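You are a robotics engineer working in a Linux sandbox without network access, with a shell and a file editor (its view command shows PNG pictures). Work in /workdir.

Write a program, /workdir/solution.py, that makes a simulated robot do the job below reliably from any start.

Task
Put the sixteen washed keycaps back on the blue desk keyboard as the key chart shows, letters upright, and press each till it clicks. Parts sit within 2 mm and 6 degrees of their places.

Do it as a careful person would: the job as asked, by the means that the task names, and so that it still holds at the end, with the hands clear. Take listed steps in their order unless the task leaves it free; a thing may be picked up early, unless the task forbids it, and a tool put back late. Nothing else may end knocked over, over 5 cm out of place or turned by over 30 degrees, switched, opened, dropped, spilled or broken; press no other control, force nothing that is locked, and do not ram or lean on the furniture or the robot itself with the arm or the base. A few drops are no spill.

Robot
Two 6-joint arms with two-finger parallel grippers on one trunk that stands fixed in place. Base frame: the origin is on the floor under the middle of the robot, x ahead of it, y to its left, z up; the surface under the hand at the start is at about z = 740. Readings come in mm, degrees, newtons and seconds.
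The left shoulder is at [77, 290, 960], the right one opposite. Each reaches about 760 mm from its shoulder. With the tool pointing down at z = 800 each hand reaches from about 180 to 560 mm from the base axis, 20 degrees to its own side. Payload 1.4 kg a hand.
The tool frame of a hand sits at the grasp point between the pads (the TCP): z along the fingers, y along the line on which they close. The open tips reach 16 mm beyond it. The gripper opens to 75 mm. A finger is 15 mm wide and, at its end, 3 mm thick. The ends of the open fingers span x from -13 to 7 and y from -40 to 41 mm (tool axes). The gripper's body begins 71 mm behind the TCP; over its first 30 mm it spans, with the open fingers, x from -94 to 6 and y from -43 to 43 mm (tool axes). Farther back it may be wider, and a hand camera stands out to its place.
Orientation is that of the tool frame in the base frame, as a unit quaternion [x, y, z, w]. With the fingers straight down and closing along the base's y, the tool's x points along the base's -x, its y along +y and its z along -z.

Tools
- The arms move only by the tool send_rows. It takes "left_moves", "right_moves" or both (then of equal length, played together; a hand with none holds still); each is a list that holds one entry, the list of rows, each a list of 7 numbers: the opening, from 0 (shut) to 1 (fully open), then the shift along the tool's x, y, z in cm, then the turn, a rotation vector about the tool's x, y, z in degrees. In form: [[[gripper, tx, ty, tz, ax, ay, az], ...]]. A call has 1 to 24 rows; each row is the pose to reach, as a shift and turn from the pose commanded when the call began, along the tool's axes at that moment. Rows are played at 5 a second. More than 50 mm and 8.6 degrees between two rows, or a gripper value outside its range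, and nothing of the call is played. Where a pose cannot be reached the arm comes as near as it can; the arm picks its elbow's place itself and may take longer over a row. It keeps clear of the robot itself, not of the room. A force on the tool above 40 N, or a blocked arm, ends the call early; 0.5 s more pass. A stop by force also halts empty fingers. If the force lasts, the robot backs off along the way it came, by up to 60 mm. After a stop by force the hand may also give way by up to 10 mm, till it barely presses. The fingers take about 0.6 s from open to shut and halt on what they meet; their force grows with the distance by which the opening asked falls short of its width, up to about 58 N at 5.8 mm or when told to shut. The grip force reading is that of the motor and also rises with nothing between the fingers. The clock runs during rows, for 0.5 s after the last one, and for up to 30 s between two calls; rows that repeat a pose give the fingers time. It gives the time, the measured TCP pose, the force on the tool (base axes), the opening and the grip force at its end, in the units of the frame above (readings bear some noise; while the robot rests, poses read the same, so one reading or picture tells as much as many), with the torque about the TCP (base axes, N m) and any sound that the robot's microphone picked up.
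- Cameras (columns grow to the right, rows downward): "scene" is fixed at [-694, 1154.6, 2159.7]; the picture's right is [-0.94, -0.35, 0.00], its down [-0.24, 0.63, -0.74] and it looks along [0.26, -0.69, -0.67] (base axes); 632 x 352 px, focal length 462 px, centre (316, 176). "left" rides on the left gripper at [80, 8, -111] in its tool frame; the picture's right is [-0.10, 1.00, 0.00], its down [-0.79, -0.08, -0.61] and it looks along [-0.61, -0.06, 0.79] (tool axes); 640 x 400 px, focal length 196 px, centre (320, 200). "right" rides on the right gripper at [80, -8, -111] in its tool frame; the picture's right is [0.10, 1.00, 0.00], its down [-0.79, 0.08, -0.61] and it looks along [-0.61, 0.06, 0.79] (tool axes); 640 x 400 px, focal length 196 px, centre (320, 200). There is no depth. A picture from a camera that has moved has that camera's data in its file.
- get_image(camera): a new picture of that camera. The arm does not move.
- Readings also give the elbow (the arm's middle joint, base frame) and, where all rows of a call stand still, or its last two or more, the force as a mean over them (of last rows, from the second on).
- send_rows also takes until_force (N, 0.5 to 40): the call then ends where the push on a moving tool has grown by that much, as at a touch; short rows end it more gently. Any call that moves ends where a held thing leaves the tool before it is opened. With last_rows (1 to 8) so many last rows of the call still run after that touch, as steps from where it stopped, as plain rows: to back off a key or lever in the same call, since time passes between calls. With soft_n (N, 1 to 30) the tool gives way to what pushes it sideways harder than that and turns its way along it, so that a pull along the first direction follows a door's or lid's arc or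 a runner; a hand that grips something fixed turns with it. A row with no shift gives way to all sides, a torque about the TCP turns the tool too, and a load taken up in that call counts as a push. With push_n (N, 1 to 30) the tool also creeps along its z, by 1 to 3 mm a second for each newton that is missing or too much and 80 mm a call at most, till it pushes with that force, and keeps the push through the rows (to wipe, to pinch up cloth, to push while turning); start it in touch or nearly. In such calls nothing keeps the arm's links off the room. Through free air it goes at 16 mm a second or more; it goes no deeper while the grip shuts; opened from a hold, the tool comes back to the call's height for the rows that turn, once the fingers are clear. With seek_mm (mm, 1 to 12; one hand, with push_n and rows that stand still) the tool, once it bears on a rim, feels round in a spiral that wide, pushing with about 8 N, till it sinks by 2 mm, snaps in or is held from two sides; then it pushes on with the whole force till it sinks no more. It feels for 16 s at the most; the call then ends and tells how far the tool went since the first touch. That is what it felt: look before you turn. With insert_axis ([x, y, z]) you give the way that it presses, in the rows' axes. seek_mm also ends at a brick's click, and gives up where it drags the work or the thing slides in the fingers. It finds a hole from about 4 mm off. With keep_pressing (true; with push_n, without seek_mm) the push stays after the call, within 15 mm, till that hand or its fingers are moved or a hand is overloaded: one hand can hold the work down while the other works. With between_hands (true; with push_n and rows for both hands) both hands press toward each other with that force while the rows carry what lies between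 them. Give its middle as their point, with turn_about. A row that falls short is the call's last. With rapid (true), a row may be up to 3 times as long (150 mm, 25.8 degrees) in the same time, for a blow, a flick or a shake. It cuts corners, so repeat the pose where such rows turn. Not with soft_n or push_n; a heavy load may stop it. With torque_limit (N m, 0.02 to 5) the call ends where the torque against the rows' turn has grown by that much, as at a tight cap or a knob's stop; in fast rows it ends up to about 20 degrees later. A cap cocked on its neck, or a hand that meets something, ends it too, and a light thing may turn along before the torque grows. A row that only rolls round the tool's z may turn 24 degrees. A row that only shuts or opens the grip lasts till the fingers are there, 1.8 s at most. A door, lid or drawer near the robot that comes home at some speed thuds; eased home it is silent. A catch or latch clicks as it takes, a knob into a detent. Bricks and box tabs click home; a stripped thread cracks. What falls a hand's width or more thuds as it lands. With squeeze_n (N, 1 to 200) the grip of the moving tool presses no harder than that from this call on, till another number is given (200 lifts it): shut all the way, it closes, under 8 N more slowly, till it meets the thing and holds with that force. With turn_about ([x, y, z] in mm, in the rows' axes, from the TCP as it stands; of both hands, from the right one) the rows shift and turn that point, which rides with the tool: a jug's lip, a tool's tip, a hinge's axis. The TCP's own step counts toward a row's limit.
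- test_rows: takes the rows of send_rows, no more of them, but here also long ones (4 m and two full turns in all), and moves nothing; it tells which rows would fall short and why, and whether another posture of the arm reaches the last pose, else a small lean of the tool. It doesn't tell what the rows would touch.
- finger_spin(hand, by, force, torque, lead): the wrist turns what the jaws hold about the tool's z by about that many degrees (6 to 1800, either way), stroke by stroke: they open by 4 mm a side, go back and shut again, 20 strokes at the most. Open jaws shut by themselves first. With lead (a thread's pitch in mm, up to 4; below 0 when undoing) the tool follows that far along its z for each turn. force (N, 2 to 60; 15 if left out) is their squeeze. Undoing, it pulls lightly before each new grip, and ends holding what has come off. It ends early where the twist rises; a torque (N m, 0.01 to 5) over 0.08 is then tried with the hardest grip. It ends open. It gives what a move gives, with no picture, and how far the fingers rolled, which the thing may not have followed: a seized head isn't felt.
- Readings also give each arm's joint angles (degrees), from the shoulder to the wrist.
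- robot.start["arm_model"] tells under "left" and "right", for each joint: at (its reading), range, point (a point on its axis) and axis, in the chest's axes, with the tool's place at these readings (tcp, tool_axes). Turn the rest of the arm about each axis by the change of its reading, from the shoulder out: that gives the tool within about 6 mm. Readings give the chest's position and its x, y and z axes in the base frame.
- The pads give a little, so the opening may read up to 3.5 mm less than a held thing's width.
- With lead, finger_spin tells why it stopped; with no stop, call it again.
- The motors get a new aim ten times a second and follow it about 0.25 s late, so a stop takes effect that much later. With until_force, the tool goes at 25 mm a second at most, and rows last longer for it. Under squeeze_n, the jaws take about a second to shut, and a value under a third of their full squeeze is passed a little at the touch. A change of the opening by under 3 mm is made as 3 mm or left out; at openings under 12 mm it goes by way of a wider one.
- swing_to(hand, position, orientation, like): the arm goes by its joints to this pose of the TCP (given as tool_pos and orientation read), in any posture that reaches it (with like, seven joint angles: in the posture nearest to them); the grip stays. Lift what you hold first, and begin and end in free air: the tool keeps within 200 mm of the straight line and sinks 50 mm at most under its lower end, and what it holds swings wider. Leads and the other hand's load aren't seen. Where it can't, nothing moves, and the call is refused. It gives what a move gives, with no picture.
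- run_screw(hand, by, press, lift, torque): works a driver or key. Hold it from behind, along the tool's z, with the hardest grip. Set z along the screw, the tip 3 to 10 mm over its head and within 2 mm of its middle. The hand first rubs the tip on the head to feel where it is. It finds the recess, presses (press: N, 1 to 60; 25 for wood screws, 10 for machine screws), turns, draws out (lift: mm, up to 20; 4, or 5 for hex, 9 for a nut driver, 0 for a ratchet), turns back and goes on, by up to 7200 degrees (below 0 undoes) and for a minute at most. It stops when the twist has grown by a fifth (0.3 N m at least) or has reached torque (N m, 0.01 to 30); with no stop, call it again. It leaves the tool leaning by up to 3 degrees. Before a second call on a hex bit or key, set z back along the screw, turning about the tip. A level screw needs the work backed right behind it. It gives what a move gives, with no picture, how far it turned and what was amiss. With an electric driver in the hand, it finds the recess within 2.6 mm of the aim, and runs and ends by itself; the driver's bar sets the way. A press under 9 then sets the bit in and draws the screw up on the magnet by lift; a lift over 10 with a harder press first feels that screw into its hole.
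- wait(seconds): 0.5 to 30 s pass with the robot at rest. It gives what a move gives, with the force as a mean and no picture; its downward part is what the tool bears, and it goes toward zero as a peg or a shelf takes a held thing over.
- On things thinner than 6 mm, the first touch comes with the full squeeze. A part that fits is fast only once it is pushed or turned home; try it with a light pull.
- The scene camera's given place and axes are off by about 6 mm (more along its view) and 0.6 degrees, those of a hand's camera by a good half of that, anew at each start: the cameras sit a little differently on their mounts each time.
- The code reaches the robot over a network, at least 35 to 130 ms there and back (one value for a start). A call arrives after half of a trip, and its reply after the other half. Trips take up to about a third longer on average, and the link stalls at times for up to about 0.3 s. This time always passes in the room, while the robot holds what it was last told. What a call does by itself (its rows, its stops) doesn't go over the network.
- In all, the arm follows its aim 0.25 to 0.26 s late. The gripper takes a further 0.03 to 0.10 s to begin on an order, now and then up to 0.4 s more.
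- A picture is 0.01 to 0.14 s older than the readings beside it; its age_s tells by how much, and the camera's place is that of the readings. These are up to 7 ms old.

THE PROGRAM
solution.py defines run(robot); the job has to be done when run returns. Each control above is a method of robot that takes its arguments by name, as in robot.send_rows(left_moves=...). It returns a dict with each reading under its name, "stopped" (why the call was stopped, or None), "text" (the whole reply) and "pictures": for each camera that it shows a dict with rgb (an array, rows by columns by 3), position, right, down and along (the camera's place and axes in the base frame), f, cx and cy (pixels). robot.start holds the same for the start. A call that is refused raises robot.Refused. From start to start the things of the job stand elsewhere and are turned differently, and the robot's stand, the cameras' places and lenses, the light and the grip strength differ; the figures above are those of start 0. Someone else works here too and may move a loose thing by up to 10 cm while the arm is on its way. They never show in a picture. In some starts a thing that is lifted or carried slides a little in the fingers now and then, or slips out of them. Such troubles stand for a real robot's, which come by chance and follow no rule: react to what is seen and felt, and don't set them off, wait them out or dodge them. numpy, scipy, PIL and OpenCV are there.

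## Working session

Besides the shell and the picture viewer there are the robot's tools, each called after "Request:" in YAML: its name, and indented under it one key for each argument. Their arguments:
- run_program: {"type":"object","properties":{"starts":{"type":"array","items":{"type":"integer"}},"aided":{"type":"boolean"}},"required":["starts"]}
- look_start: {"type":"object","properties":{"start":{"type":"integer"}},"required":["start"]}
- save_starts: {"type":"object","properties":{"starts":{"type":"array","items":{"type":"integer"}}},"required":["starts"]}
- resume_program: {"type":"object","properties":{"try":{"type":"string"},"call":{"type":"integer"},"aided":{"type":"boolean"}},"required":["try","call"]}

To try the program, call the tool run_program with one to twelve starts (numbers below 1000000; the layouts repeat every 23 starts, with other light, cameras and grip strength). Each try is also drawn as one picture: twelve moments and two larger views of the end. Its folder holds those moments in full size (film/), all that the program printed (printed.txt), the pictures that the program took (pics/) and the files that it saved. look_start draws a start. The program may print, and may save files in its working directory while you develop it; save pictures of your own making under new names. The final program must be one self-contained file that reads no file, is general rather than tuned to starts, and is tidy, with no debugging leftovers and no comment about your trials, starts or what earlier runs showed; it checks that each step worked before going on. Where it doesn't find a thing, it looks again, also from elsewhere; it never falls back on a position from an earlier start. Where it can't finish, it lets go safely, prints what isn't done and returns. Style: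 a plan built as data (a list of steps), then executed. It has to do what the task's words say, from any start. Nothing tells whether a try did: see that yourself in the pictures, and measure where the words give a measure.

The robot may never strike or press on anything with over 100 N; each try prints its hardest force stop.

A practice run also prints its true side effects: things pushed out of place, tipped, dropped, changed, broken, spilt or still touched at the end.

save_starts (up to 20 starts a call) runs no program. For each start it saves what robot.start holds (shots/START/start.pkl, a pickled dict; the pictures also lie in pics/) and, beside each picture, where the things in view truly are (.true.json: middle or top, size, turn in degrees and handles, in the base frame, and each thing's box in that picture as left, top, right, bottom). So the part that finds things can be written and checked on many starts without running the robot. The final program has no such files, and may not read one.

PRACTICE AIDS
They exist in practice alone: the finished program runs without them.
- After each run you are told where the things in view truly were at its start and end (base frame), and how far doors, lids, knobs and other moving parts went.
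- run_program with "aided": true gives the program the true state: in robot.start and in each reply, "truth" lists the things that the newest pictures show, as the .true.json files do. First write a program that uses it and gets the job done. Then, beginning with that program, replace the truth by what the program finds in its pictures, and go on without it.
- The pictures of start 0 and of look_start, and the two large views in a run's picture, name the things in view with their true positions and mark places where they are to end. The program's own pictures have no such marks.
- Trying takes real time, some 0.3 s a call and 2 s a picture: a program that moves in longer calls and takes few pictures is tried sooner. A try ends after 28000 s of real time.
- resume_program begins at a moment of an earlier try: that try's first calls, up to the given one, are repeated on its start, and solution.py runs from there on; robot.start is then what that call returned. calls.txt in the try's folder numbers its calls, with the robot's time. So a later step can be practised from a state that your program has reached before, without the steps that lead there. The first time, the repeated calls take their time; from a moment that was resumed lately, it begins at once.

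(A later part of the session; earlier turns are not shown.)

```bash
cd /workdir; cat > dev/base1.py <<'E'
import numpy as np, cv2, time, pickle, os
from scipy.spatial.transform import Rotation as Rot
np.set_printoptions(precision=2, suppress=True, linewidth=200)
DOWN = np.diag([-1.0, 1.0, -1.0])
def rz(a): return Rot.from_euler('z', a, degrees=True).as_matrix()
def ry(a): return Rot.from_euler('y', a, degrees=True).as_matrix()
def rx(a): return Rot.from_euler('x', a, degrees=True).as_matrix()
def rv(R): return Rot.from_matrix(R).as_rotvec(degrees=True)
def vr(v): return Rot.from_rotvec(v, degrees=True).as_matrix()
LOG = []
def dump(): pickle.dump(LOG, open('log.pkl', 'wb'))
SG = {'left': 1, 'right': -1}
WT = np.array([44.0, 0, 166.3])
LO = np.array([-148, -88, 16, -88, 2, -118.]); HI = np.array([173, 118, 175, 88, 178, 118.])
FORE = np.hypot(245, 60); FA = np.degrees(np.arctan2(245, 60))
def fk(side, q):
    s = SG[side]; a2 = np.radians(q[1]); a3 = np.radians(q[1] + q[2] - 90 + FA); th = q[1] + q[2] + q[3] - 180
    r = 20 + 264 * np.sin(a2) + FORE * np.sin(a3) - 74 * np.sin(np.radians(th))
    z = 960 + 264 * np.cos(a2) + FORE * np.cos(a3) - 74 * np.cos(np.radians(th))
    A = rz(-s * q[0]); R = A @ ry(th) @ rx(s * (q[4] - 90)) @ rz(s * q[5]) @ DOWN
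    return np.array([60, 300 * s, 0]) + A @ [r, 0, z] + R @ WT, R
def ik(side, p, R):
    s = SG[side]; W = np.array(p) - R @ WT - [60, 300 * s, 960]
    az = np.degrees(np.arctan2(W[1], W[0])); M = rz(-az) @ R @ DOWN
    th = np.arctan2(M[0, 2], M[2, 2]); b = -np.arcsin(M[1, 2]); c = np.arctan2(M[1, 0], M[1, 1])
    r = np.hypot(W[0], W[1]) - 20 + 74 * np.sin(th); z = W[2] + 74 * np.cos(th)
    k = (r * r + z * z - 264 ** 2 - FORE ** 2) / (2 * 264 * FORE)
    if abs(k) > 1: return None
    e = np.arccos(k); a2 = np.degrees(np.arctan2(r, z) - np.arctan2(FORE * np.sin(e), 264 + FORE * np.cos(e)))
    q3 = np.degrees(e) + 90 - FA
    return np.array([-s * az, a2, q3, np.degrees(th) + 180 - a2 - q3, 90 + s * np.degrees(b), s * np.degrees(c)])
def ok(q, m=2): return q is not None and (q > LO + m).all() and (q < HI - m).all()

class Hand:
    def __init__(s, robot, side):
        s.robot, s.side = robot, side
        s.read(robot.start)
        s.cp, s.cR = s.p.copy(), s.R.copy()
        s.g = 1.0
    def read(s, r):
        s.r = r
        s.p = np.array(r[s.side + '_tool_pos'], float)
        s.R = Rot.from_quat(r[s.side + '_orientation']).as_matrix()
        s.q = np.delete(np.array(r[s.side + '_joint angles'], float), 2)
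        s.F = np.array(r[s.side + '_contact_force'])
    @property
    def cq(s): return ik(s.side, s.cp, s.cR)
    def play(s, poses, g=None, **kw):
        if g is not None: s.g = g
        for i in range(0, len(poses), 18):
            part = poses[i:i + 18]
            rows = [[float(v) for v in (s.g, *(s.cR.T @ (p - s.cp) / 10), *rv(s.cR.T @ R))] for p, R in part]
            r = s.robot.send_rows(**{s.side + '_moves': [rows]}, **kw)
            s.cp, s.cR = np.array(part[-1][0], float), part[-1][1]
            s.read(r)
            LOG.append(('move', s.side, s.cp.copy(), s.cR.copy(), s.g, r))
            if r['stopped']: break
        return r
    def go(s, p, R=None, g=None, step=40, turn=8, hold=0, **kw):
        R = s.cR if R is None else R
        p = np.array(p, float); d = p - s.cp; w = rv(s.cR.T @ R)
        n = max(1, int(np.ceil(max(np.linalg.norm(d) / step, np.linalg.norm(w) / turn))))
        return s.play([(s.cp + d * i / n, s.cR @ vr(w * i / n)) for i in range(1, n + 1)] + [(p, R)] * hold, g, **kw)
    def goq(s, q, g=None, hold=0, **kw):
        q0 = s.cq
        for n in range(1, 100):
            P = [fk(s.side, q0 + (q - q0) * i / n) for i in range(n + 1)]
            if all(np.linalg.norm(a[0] - b[0]) < 45 and np.linalg.norm(rv(a[1].T @ b[1])) < 8.2 for a, b in zip(P, P[1:])): break
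        return s.play(P[1:] + [P[-1]] * hold, g, **kw)
    def show(s, tag=''):
        r = s.r
        print(tag, 't', r['time'], 'cmd', s.cp.round(1), 'err', (s.p - s.cp).round(1), 'dq', s.q - s.cq, 'F', s.F, 'open', r[s.side + '_opening'], r[s.side + '_grip_force'], r['stopped'])
    def look(s, tag=''):
        r = s.robot.get_image(camera=s.side)
        LOG.append(('look', s.side, s.cp.copy(), s.cR.copy(), tag, r))
        return r['pictures'][s.side]
def truth(robot, name):
    for t in robot.start['truth']:
        if name in t['name']: return t
E
cat dev/base1.py > solution.py; cat >> solution.py <<'E'
def run(robot):
    LOG.append(('start', robot.start))
    H = {s: Hand(robot, s) for s in SG}
    rng = np.random.default_rng(int(abs(robot.start['left_tool_pos'][0]*10)))
    kb = truth(robot, 'keyboard'); c = np.array(kb['centre']); K = rz(kb['yaw'])
    for side, other in (('left', 'right'), ('right', 'left')):
        h = H[side]; o = H[other]
        o.go([o.cp[0], o.cp[1], 960]); o.goq(ik(other, [300, 420 * SG[other], 960], DOWN))
        h.go(h.cp, g=0.25)
        n = 0
        while n < 22:
            p = c + K @ [rng.uniform(-130, 130), rng.uniform(-45, 45), 0]; p[2] = rng.uniform(800, 825)
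            R = rz(rng.uniform(-180, 180)) @ ry(-rng.choice([0, 0, 10, 20])) @ DOWN
            p -= R[:, 0] * [1, 1, 0] * rng.uniform(0, 70)
            q = ik(side, p, R)
            if not ok(q, 4) or (p + R @ [80, 0, -111])[0] < 230 or p[0] < 260: continue
            h.go(h.cp + [0, 0, 30]); h.goq(ik(side, p + [0, 0, 30], R) if ok(ik(side, p + [0, 0, 30], R)) else q); h.go(p, R, hold=2); h.show(); h.look('kb'); n += 1
        for t in robot.start['truth'][1:]:
            if t['centre'][1] * SG[side] < 0: continue
            for k in range(2):
                for _ in range(200):
                    R = rz(rng.uniform(-180, 180)) @ ry(-rng.choice([0, 10, 20])) @ DOWN
                    p = np.array(t['centre']) - R[:, 0] * [1, 1, 0] * rng.uniform(10, 80); p[2] = 800
                    q = ik(side, p, R)
                    if ok(q, 4) and (p + R @ [80, 0, -111])[0] > 200 and p[0] > 240 and ok(ik(side, p + [0, 0, 30], R)): break
                else: continue
                h.go(h.cp + [0, 0, 30]); h.goq(ik(side, p + [0, 0, 30], R)); h.go(p, R, hold=2); h.show(); h.look(t['name'])
    dump()
E
python3 -c "
exec(open('/workdir/dev/base1.py').read())
for side in SG:
  q=np.array([30,46,56,76,80,29.]); p,R=fk(side,q); print(p,ik(side,p,R))
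print(fk('left',[30.1, 46.7, 56.0, 76.5, 89.4, 29.9]), fk('right',[-15.9, 2.8, 101.5, 73.4, 89.8, -15.7]))
"
```

```text
[408.95  40.93 915.87] [30. 46. 56. 76. 80. 29.]
[408.95 -40.93 915.87] [30. 46. 56. 76. 80. 29.]
(array([419.75,  64.1 , 905.16]), array([[-1.  ,  0.  ,  0.01],
       [ 0.  ,  1.  , -0.02],
       [-0.01, -0.02, -1.  ]])) (array([ 299.69, -380.05,  979.46]), array([[-1.  ,  0.  ,  0.04],
       [ 0.  ,  1.  , -0.01],
       [-0.04, -0.01, -1.  ]]))
```

Request:
run_program:
  starts: [3,7,12,17]
  aided: true

```text
start 3: the program crashed; ended at 100 s after 80 calls; force stops 0; side effects: none; picture: runs/005_start3/film.png
truly, at the start (base frame, mm): blue desk keyboard middle [417.0, 1.0, 753.0], turned -90.0 degrees; three keycap middle [217.0, -55.0, 745.0], turned -117.0 degrees; seven keycap middle [585.0, 22.0, 745.0], turned 131.0 degrees; back keycap middle [582.0, -154.0, 745.0], turned 110.0 degrees; tab keycap middle [217.0, 17.0, 745.0], turned 179.0 degrees; letter w keycap middle [336.0, -309.0, 745.0], turned 26.0 degrees; letter r keycap middle [301.0, 18.0, 745.0], turned 87.0 degrees; letter y keycap middle [234.0, 60.0, 745.0], turned -81.0 degrees; letter p keycap middle [407.0, -339.0, 745.0], turned -21.0 degrees; letter d keycap middle [295.0, 77.0, 745.0], turned 153.0 degrees; letter g keycap middle [448.0, -239.0, 745.0], turned 78.0 degrees; letter k keycap middle [579.0, -90.0, 745.0], turned -53.0 degrees; enter keycap middle [309.0, -140.0, 745.0], turned 173.0 degrees; letter c keycap middle [234.0, 233.0, 745.0], turned -130.0 degrees; letter b keycap middle [516.0, 158.0, 745.0], turned 131.0 degrees; letter m keycap middle [637.0, 200.0, 745.0], turned -65.0 degrees
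truly, at the end (base frame, mm): blue desk keyboard middle [417.0, 1.0, 753.0], turned -90.0 degrees; three keycap middle [217.0, -55.0, 745.0], turned -117.0 degrees; seven keycap middle [585.0, 22.0, 745.0], turned 131.0 degrees; back keycap middle [582.0, -154.0, 745.0], turned 110.0 degrees; tab keycap middle [217.0, 17.0, 745.0], turned 179.0 degrees; letter w keycap middle [336.0, -309.0, 745.0], turned 26.0 degrees; letter r keycap middle [301.0, 18.0, 745.0], turned 87.0 degrees; letter y keycap middle [234.0, 60.0, 745.0], turned -81.0 degrees; letter p keycap middle [407.0, -339.0, 745.0], turned -21.0 degrees; letter d keycap middle [295.0, 77.0, 745.0], turned 153.0 degrees; letter g keycap middle [448.0, -239.0, 745.0], turned 78.0 degrees; letter k keycap middle [579.0, -90.0, 745.0], turned -53.0 degrees; enter keycap middle [309.0, -140.0, 745.0], turned 173.0 degrees; letter m keycap middle [637.0, 200.0, 745.0], turned -65.0 degrees; space bar middle [466.0, 250.0, 745.0], turned 174.0 degrees; key chart middle [772.0, -47.0, 873.0], turned -85.0 degrees
1  1. ] open 18.7 0.1 None
 t 34.9 cmd [378.5   1.3 820.4] err [ 3.  -4.1 -0.9] dq [-0.14 -0.02  0.16 -1.41 -0.68 -0.18] F [ 0.  -0.1  1.8] open 18.7 0.0 None
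 t 38.3 cmd [461.3  73.7 801.9] err [ 6.1  0.9 -1.1] dq [-0.2  -0.09  0.55 -1.8   0.61 -0.58] F [-0.5  0.4  1.9] open 18.7 0.0 None
 t 45.6 cmd [476.3 134.5 814.3] err [ 2.1 -4.5 -2.8] dq [ 0.24  0.24  0.35 -1.43 -0.6  -0.29] F [-0.1 -0.1  2.4] open 18.7 0.1 None
 t 54.4 cmd [398.1 -57.6 807.4] err [ 5.7 -0.7  1.7] dq [-0.28  0.09 -0.38 -0.61  0.6   0.11] F [ 0.9 -0.2  1.9] open 18.7 0.0 None
 t 62.0 cmd [402.6 -56.1 819.9] err [ 1.  -5.4 -1.1] dq [ 0.15  0.41 -0.47 -0.75 -0.63 -0.25] F [ 0.  -1.7  1. ] open 18.7 0.0 None
 t 68.0 cmd [418.5 -43.8 817.4] err [ 3.  -2.   0.4] dq [ 0.11 -0.13  0.11 -0.9   0.52  0.29] F [-0.9 -0.1  1.2] open 18.7 0.1 None
 t 73.3 cmd [472.8 -27.9 824.1] err [-0.3 -5.  -4.4] dq [ 0.26  0.46  0.15 -1.16 -0.6  -0.02] F [-1.7  1.8  1. ] open 18.7 0.1 None
 t 78.6 cmd [435.   83.1 820.6] err [ 4.8 -3.5  0.6] dq [ 0.21  0.04 -0.15 -1.19  0.7   0.42] F [-0.3 -0.7  2.4] open 18.7 0.0 None
 t 82.2 cmd [421.6  67.6 823.6] err [ 6.2 -2.  -1.1] dq [ 0.06  0.22  0.01 -1.54  0.58 -0.53] F [-0.5 -0.1  2.5] open 18.7 0.1 None
 t 87.1 cmd [486.6  57.9 815.9] err [ 0.8 -3.5 -1.5] dq [ 0.16 -0.54  1.46 -1.91 -0.57 -0.27] F [-4.5  2.6  0.7] open 18.7 0.1 None
 t 92.2 cmd [387.6  -3.3 809.6] err [ 5.7 -3.2  1.5] dq [-0.09 -0.03 -0.32 -1.04  0.46  0.61] F [0.1 0.8 1.8] open 18.7 0.0 None
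 t 96.0 cmd [346.3 -97.6 808.4] err [ 1.  -4.8 -2.6] dq [ 0.05  0.05  0.45 -1.7  -0.4   0.66] F [-0.8 -0.2  1.1] open 18.7 0.0 None
 t 99.3 cmd [403.  -95.3 821.2] err [ 3.3 -0.8 -6.3] dq [-0.06 -2.64  6.71 -5.31  0.5   0.42] F [-4.7  5.2  0. ] open 18.7 0.1 None
Traceback (most recent call last):
  File "solution.py", line 96, in run
    h.go(h.cp + [0, 0, 30]); h.goq(ik(side, p + [0, 0, 30], R) if ok(ik(side, p + [0, 0, 30], R)) else q); h.go(p, R, hold=2); h.show(); h.look('kb'); n += 1
                             ~~~~~^^^^^^^^^^^^^^^^^^^^^^^^^^^^^^^^^^^^^^^^^^^^^^^^^^^^^^^^^^^^^^^^^^^^^^^
  File "solution.py", line 67, in goq
    P = [fk(s.side, q0 + (q - q0) * i / n) for i in range(n + 1)]
                          ~~^~~~
TypeError: unsupported operand type(s) for -: 'float' and 'NoneType'

start 7: the program ran to its end; ended at 425 s after 325 calls; force stops 0; side effects: none; picture: runs/005_start7/film.png
truly, at the start (base frame, mm): blue desk keyboard middle [416.0, 27.0, 753.0], turned -91.0 degrees; three keycap middle [273.0, -252.0, 745.0], turned -71.0 degrees; seven keycap middle [507.0, 49.0, 745.0], turned -119.0 degrees; back keycap middle [392.0, -319.0, 745.0], turned -92.0 degrees; tab keycap middle [264.0, -182.0, 745.0], turned 124.0 degrees; letter w keycap middle [581.0, -112.0, 745.0], turned -38.0 degrees; letter r keycap middle [544.0, 252.0, 745.0], turned 160.0 degrees; letter y keycap middle [495.0, 240.0, 745.0], turned 114.0 degrees; letter p keycap middle [308.0, -158.0, 745.0], turned -175.0 degrees; letter d keycap middle [595.0, 236.0, 745.0], turned -61.0 degrees; letter g keycap middle [268.0, 67.0, 745.0], turned -105.0 degrees; letter k keycap middle [460.0, -152.0, 745.0], turned 137.0 degrees; enter keycap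 middle [417.0, 294.0, 745.0], turned 106.0 degrees; letter c keycap middle [519.0, 141.0, 745.0], turned 124.0 degrees; letter b keycap middle [415.0, -183.0, 745.0], turned -3.0 degrees; letter m keycap middle [329.0, 316.0, 745.0], turned -64.0 degrees
truly, at the end (base frame, mm): blue desk keyboard middle [416.0, 27.0, 753.0], turned -91.0 degrees; seven keycap middle [507.0, 49.0, 745.0], turned -119.0 degrees; back keycap middle [392.0, -319.0, 745.0], turned -92.0 degrees; letter w keycap middle [581.0, -112.0, 745.0], turned -38.0 degrees; letter r keycap middle [517.0, 195.0, 745.0], turned -176.0 degrees; letter y keycap middle [495.0, 240.0, 745.0], turned 114.0 degrees; letter d keycap middle [595.0, 236.0, 745.0], turned -61.0 degrees; letter k keycap middle [460.0, -152.0, 745.0], turned 137.0 degrees; enter keycap middle [417.0, 294.0, 745.0], turned 106.0 degrees; letter c keycap middle [519.0, 141.0, 745.0], turned 124.0 degrees; letter b keycap middle [415.0, -183.0, 745.0], turned -3.0 degrees; letter m keycap middle [329.0, 316.0, 745.0], turned -64.0 degrees; space bar middle [572.0, -2.0, 745.0], turned 107.0 degrees; green lithium cell middle [408.0, 410.0, 754.0], turned 0.0 degrees; green lithium cell middle [408.0, 460.0, 754.0], turned 180.0 degrees; pink cell rest middle [408.0, 460.0, 744.0], turned -90.0 degrees
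328.8 cmd [446.7  81.4 808. ] err [ 0.  -5.7  0.6] dq [-0.26 -1.21  2.25 -0.5   0.53 -0.65] F [-4.8 -5.1 -0.5] open 18.2 0.2 None
 t 334.9 cmd [390.6  43.7 819.6] err [3.1 1.4 8. ] dq [-0.28 -0.26 -1.23  0.96 -0.47 -0.52] F [1.8 0.9 1.5] open 18.2 0.1 None
 t 342.8 cmd [344.1 -11.7 824.6] err [ 2.5 -1.1  6.2] dq [-0.16 -0.93 -0.08  0.2   0.48  0.58] F [1.1 0.5 2. ] open 18.2 0.0 None
 t 348.0 cmd [380.2 -38.2 820.6] err [-0.2  2.9  7.9] dq [ 0.21 -0.91 -0.44  0.63 -0.41 -0.37] F [0.3 0.9 1.3] open 18.2 0.0 None
 t 351.1 cmd [437.  -63.2 804.5] err [0.7 3.9 7.9] dq [ 0.27 -0.6  -0.83  0.73 -0.2   0.41] F [0.2 0.6 1.4] open 18.2 0.1 None
 t 355.2 cmd [ 282.7 -245.8  800. ] err [0.7 3.3 2.9] dq [ 0.58 -0.56 -0.18  0.34  0.    0.6 ] F [-0.9  0.1  1.2] open 18.2 0.1 None
 t 358.0 cmd [ 321.4 -226.5  800. ] err [2.  0.6 3. ] dq [ 0.   -0.39 -0.46  0.45 -0.1  -0.46] F [ 0.4 -0.6  1. ] open 18.2 0.1 None
 t 362.5 cmd [ 390.8 -306.4  800. ] err [1.6 2.  4.6] dq [ 0.36 -0.61 -0.29  0.31  0.1   0.63] F [-0.3  0.8  2.2] open 18.2 0.0 None
 t 367.4 cmd [ 413.9 -313.4  800. ] err [2.8 0.3 5. ] dq [ 0.34 -0.52 -0.59  0.54  0.51 -0.25] F [-0.9  1.   1.8] open 18.2 0.1 None
 t 371.6 cmd [ 283.2 -115.5  800. ] err [ 1.4 -0.6  4.3] dq [-0.03 -0.65 -0.33  0.81  0.39  0.48] F [-1.4  0.6  1.4] open 18.2 0.0 None
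 t 376.8 cmd [ 308.7 -201.9  800. ] err [1.5 1.9 4.3] dq [ 0.1  -0.57 -0.62  0.8  -0.35 -0.53] F [0.8 0.2 2. ] open 18.2 0.1 None
 t 384.0 cmd [552.2 -86.4 800. ] err [ 2.9 -2.8  7.7] dq [-0.16 -1.95  2.27 -1.52  0.7   0.55] F [-11.   -7.2   0.3] open 18.2 0.1 None
 t 387.0 cmd [529.4 -55.6 800. ] err [ 1.  -0.6  9. ] dq [ 0.1  -1.9   1.77 -0.67  0.5  -0.44] F [-8.7 -6.5  0.3] open 18.2 0.1 None
 t 394.4 cmd [ 318.3 -162.1  800. ] err [1.4 2.2 4.6] dq [-0.   -0.46 -0.73  0.99 -0.43 -0.62] F [0.  0.2 2.3] open 18.2 0.2 None
 t 400.0 cmd [303.3 -91.4 800. ] err [ 1.9 -1.1  6. ] dq [-0.12 -0.78 -0.34  0.92  0.6   0.39] F [1.1 0.2 1.1] open 18.2 0.1 None
 t 403.7 cmd [ 437.5 -116.9  800. ] err [3.2 0.5 5.5] dq [ 0.12 -0.34 -0.8   0.53  0.65  0.32] F [0.5 0.8 1.6] open 18.2 0.0 None
 t 412.0 cmd [ 471.3 -190.4  800. ] err [0.9 3.2 7.5] dq [ 0.29 -1.03 -0.09  0.29 -0.2  -0.36] F [-0.1  0.   1.9] open 18.2 0.1 None
 t 420.0 cmd [ 407.1 -154.9  800. ] err [ 2.2 -2.4  7.1] dq [-0.23 -1.13 -0.14  0.56  0.53  0.37] F [-0.3 -1.5  1.9] open 18.2 0.0 None
 t 424.5 cmd [ 470.9 -140.8  800. ] err [1.8 1.  6.6] dq [-0.11 -0.55 -0.8   1.08 -0.44 -0.48] F [1.9 0.3 1.4] open 18.2 0.0 None

start 12: the program crashed; ended at 40 s after 33 calls; force stops 0; side effects: none; picture: runs/005_start12/film.png
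truly, at the start (base frame, mm): blue desk keyboard middle [422.0, -50.0, 753.0], turned -90.0 degrees; three keycap middle [306.0, -244.0, 745.0], turned -151.0 degrees; seven keycap middle [263.0, 127.0, 745.0], turned 122.0 degrees; back keycap middle [559.0, -205.0, 745.0], turned -68.0 degrees; tab keycap middle [389.0, -249.0, 745.0], turned -69.0 degrees; letter w keycap middle [341.0, -346.0, 745.0], turned -136.0 degrees; letter r keycap middle [272.0, 176.0, 745.0], turned -128.0 degrees; letter y keycap middle [305.0, 122.0, 745.0], turned 162.0 degrees; letter p keycap middle [270.0, -78.0, 745.0], turned 166.0 degrees; letter d keycap middle [480.0, 227.0, 745.0], turned 145.0 degrees; letter g keycap middle [432.0, -257.0, 745.0], turned 55.0 degrees; letter k keycap middle [476.0, -263.0, 745.0], turned 146.0 degrees; enter keycap middle [517.0, -77.0, 745.0], turned 168.0 degrees; letter c keycap middle [314.0, -50.0, 745.0], turned 133.0 degrees; letter b keycap middle [245.0, -30.0, 745.0], turned -3.0 degrees; letter m keycap middle [611.0, 128.0, 745.0], turned -29.0 degrees
truly, at the end (base frame, mm): blue desk keyboard middle [422.0, -50.0, 753.0], turned -90.0 degrees; three keycap middle [306.0, -244.0, 745.0], turned -151.0 degrees; seven keycap middle [263.0, 127.0, 745.0], turned 122.0 degrees; back keycap middle [559.0, -205.0, 745.0], turned -68.0 degrees; tab keycap middle [389.0, -249.0, 745.0], turned -69.0 degrees; letter w keycap middle [341.0, -346.0, 745.0], turned -136.0 degrees; letter r keycap middle [272.0, 176.0, 745.0], turned -128.0 degrees; letter y keycap middle [305.0, 122.0, 745.0], turned 162.0 degrees; letter p keycap middle [270.0, -78.0, 745.0], turned 166.0 degrees; letter d keycap middle [480.0, 227.0, 745.0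], turned 145.0 degrees; letter g keycap middle [432.0, -257.0, 745.0], turned 55.0 degrees; letter k keycap middle [476.0, -263.0, 745.0], turned 146.0 degrees; enter keycap middle [517.0, -77.0, 745.0], turned 168.0 degrees; letter c keycap middle [314.0, -50.0, 745.0], turned 133.0 degrees; letter b keycap middle [245.0, -30.0, 745.0], turned -3.0 degrees; letter m keycap middle [611.0, 128.0, 745.0], turned -29.0 degrees
 t 8.1 cmd [487.5 104.8 811.9] err [ 3.5 -3.4 10.6] dq [ 0.16 -0.47 -1.64  1.1  -0.3  -0.47] F [-0.2 -0.5  1.8] open 19.0 0.1 None
 t 12.1 cmd [402.6 -87.5 814.9] err [-0.6 -2.9 12.1] dq [ 0.03 -1.35 -0.08  0.55 -0.53  0.63] F [-0.3 -0.1  1.1] open 19.0 0.1 None
 t 15.9 cmd [431.    8.1 815.8] err [ 1.1 -0.6 12.1] dq [ 0.14 -1.83  0.53  0.04  0.55  0.35] F [ 0.3 -0.9  1.3] open 19.0 0.0 None
 t 19.9 cmd [478.2  14.2 812.4] err [ 0.5 -4.5  8. ] dq [ 0.2  -0.6  -0.74  0.42 -0.38 -0.43] F [-5.4  4.   0.7] open 19.0 0.1 None
 t 26.2 cmd [387.   10.2 813.4] err [ 4.5 -0.3 10.8] dq [-0.12 -0.79 -1.23  1.24  0.44  0.37] F [0.1 0.4 1. ] open 19.0 0.1 None
 t 33.9 cmd [391.4   3.5 817.9] err [-1.3 -2.8  9.2] dq [ 0.19 -1.15 -0.08  0.53 -0.4  -0.43] F [-0.2 -0.1  3. ] open 19.0 0.0 None
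 t 39.1 cmd [400.2 -96.9 808.6] err [ 2.2 -0.6  7.3] dq [-0.32 -1.23  0.92 -0.45 -0.49  0.33] F [1.1 0.4 1.4] open 19.0 0.1 None
Traceback (most recent call last):
  File "solution.py", line 96, in run
    h.go(h.cp + [0, 0, 30]); h.goq(ik(side, p + [0, 0, 30], R) if ok(ik(side, p + [0, 0, 30], R)) else q); h.go(p, R, hold=2); h.show(); h.look('kb'); n += 1
                             ~~~~~^^^^^^^^^^^^^^^^^^^^^^^^^^^^^^^^^^^^^^^^^^^^^^^^^^^^^^^^^^^^^^^^^^^^^^^
  File "solution.py", line 67, in goq
    P = [fk(s.side, q0 + (q - q0) * i / n) for i in range(n + 1)]
                          ~~^~~~
TypeError: unsupported operand type(s) for -: 'float' and 'NoneType'

start 17: the program crashed; ended at 221 s after 169 calls; force stops 0; side effects: none; picture: runs/005_start17/film.png
truly, at the start (base frame, mm): blue desk keyboard middle [419.0, 31.0, 753.0], turned -89.0 degrees; three keycap middle [594.0, -262.0, 745.0], turned -77.0 degrees; seven keycap middle [542.0, 50.0, 745.0], turned -84.0 degrees; back keycap middle [201.0, -45.0, 745.0], turned -163.0 degrees; tab keycap middle [413.0, 255.0, 745.0], turned 69.0 degrees; letter w keycap middle [558.0, -69.0, 745.0], turned 121.0 degrees; letter r keycap middle [319.0, 42.0, 745.0], turned 25.0 degrees; letter y keycap middle [279.0, 333.0, 745.0], turned 141.0 degrees; letter p keycap middle [267.0, 18.0, 745.0], turned 138.0 degrees; letter d keycap middle [564.0, 101.0, 745.0], turned -90.0 degrees; letter g keycap middle [536.0, 5.0, 745.0], turned -156.0 degrees; letter k keycap middle [424.0, -152.0, 745.0], turned -114.0 degrees; enter keycap middle [521.0, -156.0, 745.0], turned -99.0 degrees; letter c keycap middle [204.0, 108.0, 745.0], turned 12.0 degrees; letter b keycap middle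 [505.0, -88.0, 745.0], turned -45.0 degrees; letter m keycap middle [560.0, 157.0, 745.0], turned 147.0 degrees
truly, at the end (base frame, mm): blue desk keyboard middle [419.0, 31.0, 753.0], turned -89.0 degrees; three keycap middle [594.0, -262.0, 745.0], turned -77.0 degrees; seven keycap middle [542.0, 50.0, 745.0], turned -84.0 degrees; back keycap middle [201.0, -45.0, 745.0], turned -163.0 degrees; tab keycap middle [413.0, 255.0, 745.0], turned 69.0 degrees; letter w keycap middle [558.0, -69.0, 745.0], turned 121.0 degrees; letter r keycap middle [319.0, 42.0, 745.0], turned 25.0 degrees; letter y keycap middle [279.0, 333.0, 745.0], turned 141.0 degrees; letter p keycap middle [267.0, 18.0, 745.0], turned 138.0 degrees; letter d keycap middle [564.0, 101.0, 745.0], turned -90.0 degrees; letter g keycap middle [536.0, 5.0, 745.0], turned -156.0 degrees; letter k keycap middle [424.0, -152.0, 745.0], turned -114.0 degrees; enter keycap middle [521.0, -156.0, 745.0], turned -99.0 degrees; letter c keycap middle [204.0, 108.0, 745.0], turned 12.0 degrees; letter b keycap middle [505.0, -88.0, 745.0], turned -45.0 degrees; letter m keycap middle [560.0, 157.0, 745.0], turned 147.0 degrees
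.6 271.8 800. ] err [2.7 2.3 7.1] dq [-0.28 -0.98 -0.32  0.51  0.28  0.1 ] F [-0.6  0.   1.5] open 18.7 0.1 None
 t 150.2 cmd [357.1 -16.3 800. ] err [ 2.5 -1.5  8.9] dq [-0.01 -1.14 -0.15  0.35  0.37  0.54] F [ 0.  -0.5  1.3] open 18.7 0.0 None
 t 155.6 cmd [363.2  72.4 800. ] err [ 0.8 -3.5  7.8] dq [ 0.15 -0.9  -0.42  0.57 -0.55 -0.36] F [-2.7  1.2  1.9] open 18.7 0.0 None
 t 162.9 cmd [252.6 279.6 800. ] err [2.4 1.  2.9] dq [ 0.04 -0.44 -0.4   0.44  0.5   0.29] F [-0.2 -0.9  1.7] open 18.7 0.1 None
 t 171.0 cmd [284.6 343.5 800. ] err [1.4 0.2 3.6] dq [-0.05 -0.63 -0.3   0.53 -0.3  -0.16] F [-1.7 -0.1  1.7] open 18.7 0.1 None
 t 177.3 cmd [275.   -1.4 800. ] err [ 2.  -2.5  5.9] dq [ 0.07 -0.51 -0.85  0.83  0.45  0.62] F [ 1.2 -0.3  1.2] open 18.7 0.0 None
 t 181.6 cmd [254.7  -6.7 800. ] err [ 0.3 -2.7  6.3] dq [-0.18 -0.82 -0.53  0.66 -0.7   0.44] F [ 0.6 -1.4  2.4] open 18.7 0.0 None
 t 187.5 cmd [578.7  99.3 800. ] err [ 2.2 -0.4 10.4] dq [-0.17 -0.71 -0.78  0.77 -0.44 -0.44] F [1.1 0.3 0.4] open 18.7 0.0 None
 t 193.0 cmd [563.  123.6 800. ] err [-4.   0.7 -7. ] dq [ 0.2   1.56 -1.63  1.47  0.5  -0.53] F [ 9.6 -2.6 -0.1] open 18.7 0.0 None
 t 202.5 cmd [481.6 -24.1 800. ] err [-1.   2.5 -3.1] dq [-0.22  0.71 -0.79  0.88 -0.1   0.21] F [ 4.2 -4.5  0.1] open 18.7 0.1 None
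 t 205.6 cmd [493.9 -18.8 800. ] err [ -7.    3.4 -14.1] dq [ 0.18  0.66  1.73 -0.39 -0.1   0.14] F [ 7.9 -7.4 -1.7] open 18.7 0.1 None
 t 211.4 cmd [257.6  51.6 800. ] err [ 3.1 -2.9  5.2] dq [-0.18 -0.83 -0.34  0.07 -0.2  -0.24] F [-0.6 -0.4  2. ] open 18.7 0.0 None
 t 216.3 cmd [550.5 144.1 800. ] err [ 1.9 -0.7 10. ] dq [ 0.01 -1.1  -0.05  0.25  0.2   0.39] F [-0.2  0.3  1.6] open 18.7 0.0 None
 t 219.7 cmd [537.5 118.8 800. ] err [2.9 0.2 6.9] dq [ 0.01 -0.38 -0.87  0.62  0.5  -0.27] F [0.9 0.8 1.1] open 18.7 0.0 None
Traceback (most recent call last):
  File "solution.py", line 87, in run
    o.go([o.cp[0], o.cp[1], 960]); o.goq(ik(other, [300, 420 * SG[other], 960], DOWN))
                                   ~~~~~^^^^^^^^^^^^^^^^^^^^^^^^^^^^^^^^^^^^^^^^^^^^^^
  File "solution.py", line 67, in goq
    P = [fk(s.side, q0 + (q - q0) * i / n) for i in range(n + 1)]
                          ~~^~~~
TypeError: unsupported operand type(s) for -: 'float' and 'NoneType'
```

```bash
cd /workdir; cat > dev/vis0.py <<'E'
import numpy as np, cv2, json, glob, pickle, os
from scipy.spatial.transform import Rotation as Rot
from scipy.optimize import least_squares
exec(open('/workdir/dev/base1.py').read())
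U=19.05
ROWS=[[('Esc',1)]+[(c,1) for c in '1234567890-=']+[('Back',2)],
[('Tab',1.5)]+[(c,1) for c in 'QWERTYUIOP[]']+[('\\',1.5)],
[('Caps',1.75)]+[(c,1) for c in "ASDFGHJKL;'"]+[('Enter',2.25)],
[('Shift',2.25)]+[(c,1) for c in 'ZXCVBNM,./']+[('RShift',2.75)],
[('Ctrl',1.25),('Fn',1.25),('Alt',1.25),('Space',6.25),('RAlt',1.25),('RFn',1.25),('Menu',1.25),('RCtrl',1.25)]]
KEYS={}
for i,row in enumerate(ROWS):
    x=-7.5
    for n,w in row:
        KEYS[n]=((x+w/2)*U,(2-i)*U,w); x+=w
LOOSE='3 7 Back Tab W R Y P D G K Enter C B M Space'.split()
STEMS=[]
for n in LOOSE:
    for dx in {'Back':(-11.9,11.9),'Enter':(-11.9,11.9),'Space':(-50,0,50)}.get(n,(0,)):
        STEMS.append((KEYS[n][0]+dx,KEYS[n][1],n))
def loadpic(f):
    j=json.load(open(f[:-4]+'.json')); j['rgb']=cv2.imread(f)[:,:,::-1].copy()
    j['C']=np.array(j['position']); j['R']=Rot.from_matrix(np.array([j['right'],j['down'],j['along']]).T).as_matrix(); j['file']=f
    return j
def proj(C,R,X,f=196.5,cx=319.5,cy=199.5,k1=0):
    Y=(np.asarray(X)-C)@R; u=Y[...,:2]/Y[...,2:]
    u=u*(1+k1*(u**2).sum(-1,keepdims=True))
    return u*f+[cx,cy]
def reds(rgb):
    a=rgb.astype(np.float32)
    m=a[...,0]-np.maximum(a[...,1],a[...,2])-np.maximum(0,a[...,1]-a[...,2])*2
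    n,l,st,c=cv2.connectedComponentsWithStats((m>25).astype(np.uint8))
    out=[]
    for i in range(1,n):
        if 4<=st[i,4]<250:
            ys,xs=np.nonzero(l==i); w=(m[ys,xs]-20)**2; out.append((xs@w/w.sum(),ys@w/w.sum()))
    return np.array(out).reshape(-1,2)
def kbtruth(s):
    for c in ('left','right','scene'):
        for t in json.load(open(f'/workdir/shots/{s%23}/pics/000_{c}.true.json'))['things']:
            if 'keyboard' in t['name']: return t
E
cat > /tmp/t1.py <<'E'
exec(open('/workdir/dev/vis0.py').read())
out=[]
for s in (3,7,12,17):
    t=kbtruth(s); K=rz(t['yaw']); c=np.array([*t['centre'][:2],766.])
    for f in sorted(glob.glob(f'/workdir/runs/005_start{s}/pics/*_left.png')+glob.glob(f'/workdir/runs/005_start{s}/pics/*_right.png')):
        p=loadpic(f); C=K.T@(p['C']-c); R=K.T@p['R']
        if C[2]>200 or np.hypot(*C[:2])>200: continue
        pts=reds(p['rgb'])
        if len(pts)<9: continue
        X=np.array([(x,y,-5.) for x,y,_ in STEMS])
        uv=proj(C,R,X); best=None
        for i in range(20):
            for d in pts-uv[i]:
                if np.hypot(*d)>25: continue
                D=np.linalg.norm((uv+d)[:,None]-pts,axis=2).min(1); sc=np.exp(-D**2/50).sum()
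                if best is None or sc>best[0]: best=(sc,d)
        if best is None: continue
        uv=uv+best[1]; x=np.zeros(6)
        for th in (9,6,3,2):
            D=np.linalg.norm(uv[:,None]-pts,axis=2); j=D.argmin(1); g=D.min(1)<th
            if g.sum()<8: break
            r=least_squares(lambda x:(proj(C+x[:3],vr(x[3:])@R,X[g])-pts[j[g]]).ravel(),x,loss='soft_l1'); x=r.x
            uv=proj(C+x[:3],vr(x[3:])@R,X)
        if g.sum()<10: continue
        print(s,os.path.basename(f),g.sum(),'rms %.2f'%np.sqrt((r.fun**2).mean()),x)
        out.append(dict(s=s,file=f,C0=C,R0=R,C=C+x[:3],R=vr(x[3:])@R,idx=np.nonzero(g)[0],pts=pts[j[g]]))
pickle.dump(out,open('/workdir/dev/views.pkl','wb'))
E
python3 /tmp/t1.py | awk 'NR%2==0'
```

```text
3 013_left.png 14 rms 0.08 [-1.41 -4.33  8.46  1.25  2.79  1.57]
3 024_left.png 14 rms 0.12 [ 6.74 -0.07 -1.43  1.4   2.73  1.18]
3 033_left.png 18 rms 0.49 [-2.96 -4.57  9.79  0.72  3.23  1.38]
3 050_left.png 19 rms 0.28 [-6.31 -2.32  9.11  1.92  2.66  1.54]
3 061_left.png 15 rms 0.42 [-4.66 -3.63  7.69  0.42  2.78  1.38]
3 071_left.png 11 rms 0.16 [-0.8  -2.49 10.19  0.35  3.04  1.32]
3 080_left.png 15 rms 0.13 [ 8.03 -3.26  2.43  0.71  2.23  1.54]
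7 008_left.png 17 rms 0.34 [-1.09 -4.04 -2.29 -0.96 -0.38  1.91]
7 018_left.png 16 rms 0.35 [-11.44   0.72  -3.53  -1.39   1.23   2.13]
7 030_left.png 17 rms 0.35 [-13.61   6.14  -4.78  -0.7    0.95   2.43]
7 040_left.png 15 rms 0.13 [-11.06  -1.03  -1.79  -0.86   0.8    2.4 ]
7 056_left.png 14 rms 0.12 [ 3.11  2.74 -5.35 -0.35  0.75  2.17]
7 072_left.png 18 rms 0.48 [-1.12 -4.93 -0.47 -0.41  0.96  2.39]
7 082_left.png 14 rms 0.30 [-3.98 -7.01 -3.6  -0.66  0.38  1.74]
7 091_left.png 13 rms 0.08 [ 2.07  5.29 -1.17 -1.3   0.46  2.17]
7 109_left.png 15 rms 0.30 [-14.45   4.31  -4.59  -0.53   1.27   2.49]
7 130_left.png 18 rms 0.14 [-13.67   4.23  -4.32  -1.03   0.83   2.39]
7 207_right.png 19 rms 0.42 [  0.71 -16.12  -5.56   4.94   0.74   2.53]
7 220_right.png 16 rms 0.11 [-15.23  -6.38   6.89   3.69   2.11   2.46]
7 233_right.png 15 rms 0.18 [-14.18  -1.33   5.54   4.43   2.46   2.24]
7 261_right.png 14 rms 0.22 [-10.69  -0.99   2.28   4.45   1.96   2.57]
7 269_right.png 13 rms 0.23 [ -5.42 -24.92  -3.23   6.18   0.35   2.75]
7 279_right.png 15 rms 0.15 [-12.52  -3.1    7.85   4.7    1.72   2.35]
7 288_right.png 20 rms 0.36 [ -3.18 -16.96  -5.18   4.18   1.52   2.41]
7 297_right.png 12 rms 0.49 [-5.46 -7.62 -2.74  4.59  0.79  1.92]
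12 013_left.png 18 rms 0.13 [ 10.41 -11.2   -0.15   2.95  -1.91   1.69]
12 022_left.png 13 rms 0.14 [10.44 -8.93  0.48  3.52 -1.2   1.51]
12 033_left.png 16 rms 0.28 [ 8.06 -5.23  4.24  3.03 -0.26  1.52]
17 008_left.png 14 rms 0.40 [-3.27 10.3  -7.95 -1.19  2.29  2.53]
17 017_left.png 18 rms 0.11 [-0.11  7.08 -4.53 -1.32  2.17  2.32]
17 039_left.png 13 rms 0.19 [ 1.31  7.02 -2.3  -1.93  1.21  2.25]
17 049_left.png 19 rms 0.35 [ 1.58  0.42 -0.55 -1.74  1.7   2.25]
17 058_left.png 17 rms 0.34 [-8.73 -0.24 -4.12 -1.39  2.27  2.65]
17 069_left.png 14 rms 0.11 [-3.02  9.22 -8.15 -1.62  2.09  2.23]
17 095_left.png 20 rms 0.38 [ 2.94  0.5   0.03 -2.27  1.33  2.33]
17 140_left.png 17 rms 0.16 [-2.48  0.96 -1.49 -1.08  2.67  2.61]
17 160_left.png 18 rms 0.38 [-5.16  1.13 -1.9  -1.18  2.76  2.6 ]
17 180_left.png 14 rms 0.25 [-13.54   1.54  -6.81  -1.11   2.18   2.93]
```

```bash
cd /workdir; cat > /tmp/t2.py <<'E'
exec(open('/workdir/dev/vis0.py').read())
V=pickle.load(open('/workdir/dev/views.pkl','rb'))
X0=np.array([(x,y,-5.) for x,y,_ in STEMS]); wide=[i for i,s in enumerate(STEMS) if s[2] in('Back','Enter','Space')]
for key in ((3,'left'),(7,'left'),(7,'right'),(17,'left')):
    W=[v for v in V if v['s']==key[0] and key[1] in v['file']]
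    def res(x):
        X=X0.copy(); X[wide,0]+=x[4:11]; X[wide,2]+=x[11:18]
        return np.concatenate([(proj(v['C']+y[:3],vr(y[3:])@v['R'],X[v['idx']],196.5+x[0],319.5+x[1],199.5+x[2],x[3])-v['pts']).ravel() for v,y in zip(W,x[18:].reshape(-1,6))])
    r=least_squares(res,np.zeros(18+6*len(W)),loss='soft_l1',f_scale=0.2)
    print(key,len(W),'rms',np.sqrt((r.fun**2).mean()),r.x[:3],r.x[3].round(4),r.x[4:11],r.x[11:18])
    print('  sd',np.sqrt(np.diag(np.linalg.inv(r.jac.T@r.jac)))[:4]*0.1)
E
python3 /tmp/t2.py
```

```text
(3, 'left') 15 rms 0.21181426039479795 [0.36 0.35 0.27] -0.0007 [ 1.54 -2.03  0.11 -0.14 -0.03 -0.04 -0.05] [ 1.01 -0.38 -0.2  -0.07 -0.01 -0.12 -0.15]
  sd [0.49 0.12 0.55 0.  ]
(7, 'left') 20 rms 0.14757952383306053 [-0.61 -0.14 -0.47] -0.0 [ 2.81 -2.22  0.08  0.25 -0.01 -0.05 -0.05] [ 0.04 -0.07  0.19 -0.2  -0.04 -0.03 -0.11]
  sd [0.46 0.1  0.47 0.  ]
(7, 'right') 16 rms 0.20228042980784822 [2.17 0.16 1.55] 0.0011 [ 1.12 -2.36  0.07  0.13 -0.11  0.03  0.08] [ 1.24  0.1  -0.04  0.03  0.11 -0.14  0.11]
  sd [0.64 0.14 0.78 0.  ]
(17, 'left') 20 rms 0.2086071158895288 [ 0.44 -0.17  0.17] 0.0001 [ 0.6  -2.6   0.03  0.13 -0.07 -0.   -0.  ] [ 1.39 -0.16  0.3  -0.11 -0.07 -0.1  -0.1 ]
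  sd [0.53 0.11 0.5  0.  ]
```

```bash
cd /workdir; sed -i "s/'Back':(-11.9,11.9)/'Back':(-9.5,9.5)/" dev/vis0.py; python3 /tmp/t1.py | awk '{print $5}' | tr '\n' ' '; cat > /tmp/t3.py <<'E'
exec(open('/workdir/dev/vis0.py').read())
V=pickle.load(open('/workdir/dev/views.pkl','rb'))
P=[loadpic(v['file']) for v in V]
S=5
xs=np.arange(-152,152,1/S); ys=np.arange(57,-57,-1/S)
gx,gy=np.meshgrid(xs,ys)
mask=np.ones((400,640),np.uint8); cv2.fillPoly(mask,[np.array([(285,165),(360,165),(450,300),(450,400),(190,400),(190,300)])],0)
outs=[]
for h in (-3,-1,0,1,2,3):
    acc=0;ws=0;sq=0
    for v,p in zip(V,P):
        X=np.dstack([gx,gy,gx*0+h]); uv=proj(v['C'],v['R'],X).astype(np.float32)
        im=cv2.remap(p['rgb'].astype(np.float32),uv[...,0],uv[...,1],cv2.INTER_CUBIC)
        w=cv2.remap(mask,uv[...,0],uv[...,1],cv2.INTER_NEAREST).astype(float)
        Y=(X-v['C'])@v['R']; w*=(Y[...,2]>10)*np.clip(100/np.maximum(Y[...,2],60),0,9)**6
        acc=acc+im*w[...,None]; ws=ws+w
    A=acc/ws[...,None]; g=A.mean(2); lap=cv2.GaussianBlur(g,(0,0),1)-cv2.GaussianBlur(g,(0,0),4)
    print(h,(lap**2).mean()); outs.append(A)
cv2.imwrite('/workdir/v/a.png',np.vstack([outs[2],outs[4]])[:,:,::-1]*1.4)
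E
python3 /tmp/t3.py
```

```text
0.24 0.08 0.11 0.13 0.37 0.36 0.12 0.12 0.18 0.11 0.26 0.16 0.11 0.13 0.29 0.10 0.13 0.18 0.11 0.18 0.15 0.13 0.14 0.11 0.19 0.22 0.07 0.16 0.13 0.08 0.16 0.12 0.15 0.14 0.22 0.23 0.20 0.10 0.15 0.18 0.15 0.21 0.22 0.08 0.32 0.14 0.18 0.18 0.37 0.12 0.13 0.13 0.11 0.14 0.20 0.46 0.13 0.13 0.11 0.08 0.10 0.50 0.14 0.17 0.16 0.14 0.20 0.11 0.21 0.20 0.06 0.15 0.16 0.19 0.21 0.16 0.25 -3 27.206739207787564
-1 59.07061784480542
0 26.687741019941054
1 15.12847967486316
2 12.040026236047316
3 11.039942830659054[ WARN:0@33.217] global loadsave.cpp:1063 imwrite_ Unsupported depth image for selected encoder is fallbacked to CV_8U.
```

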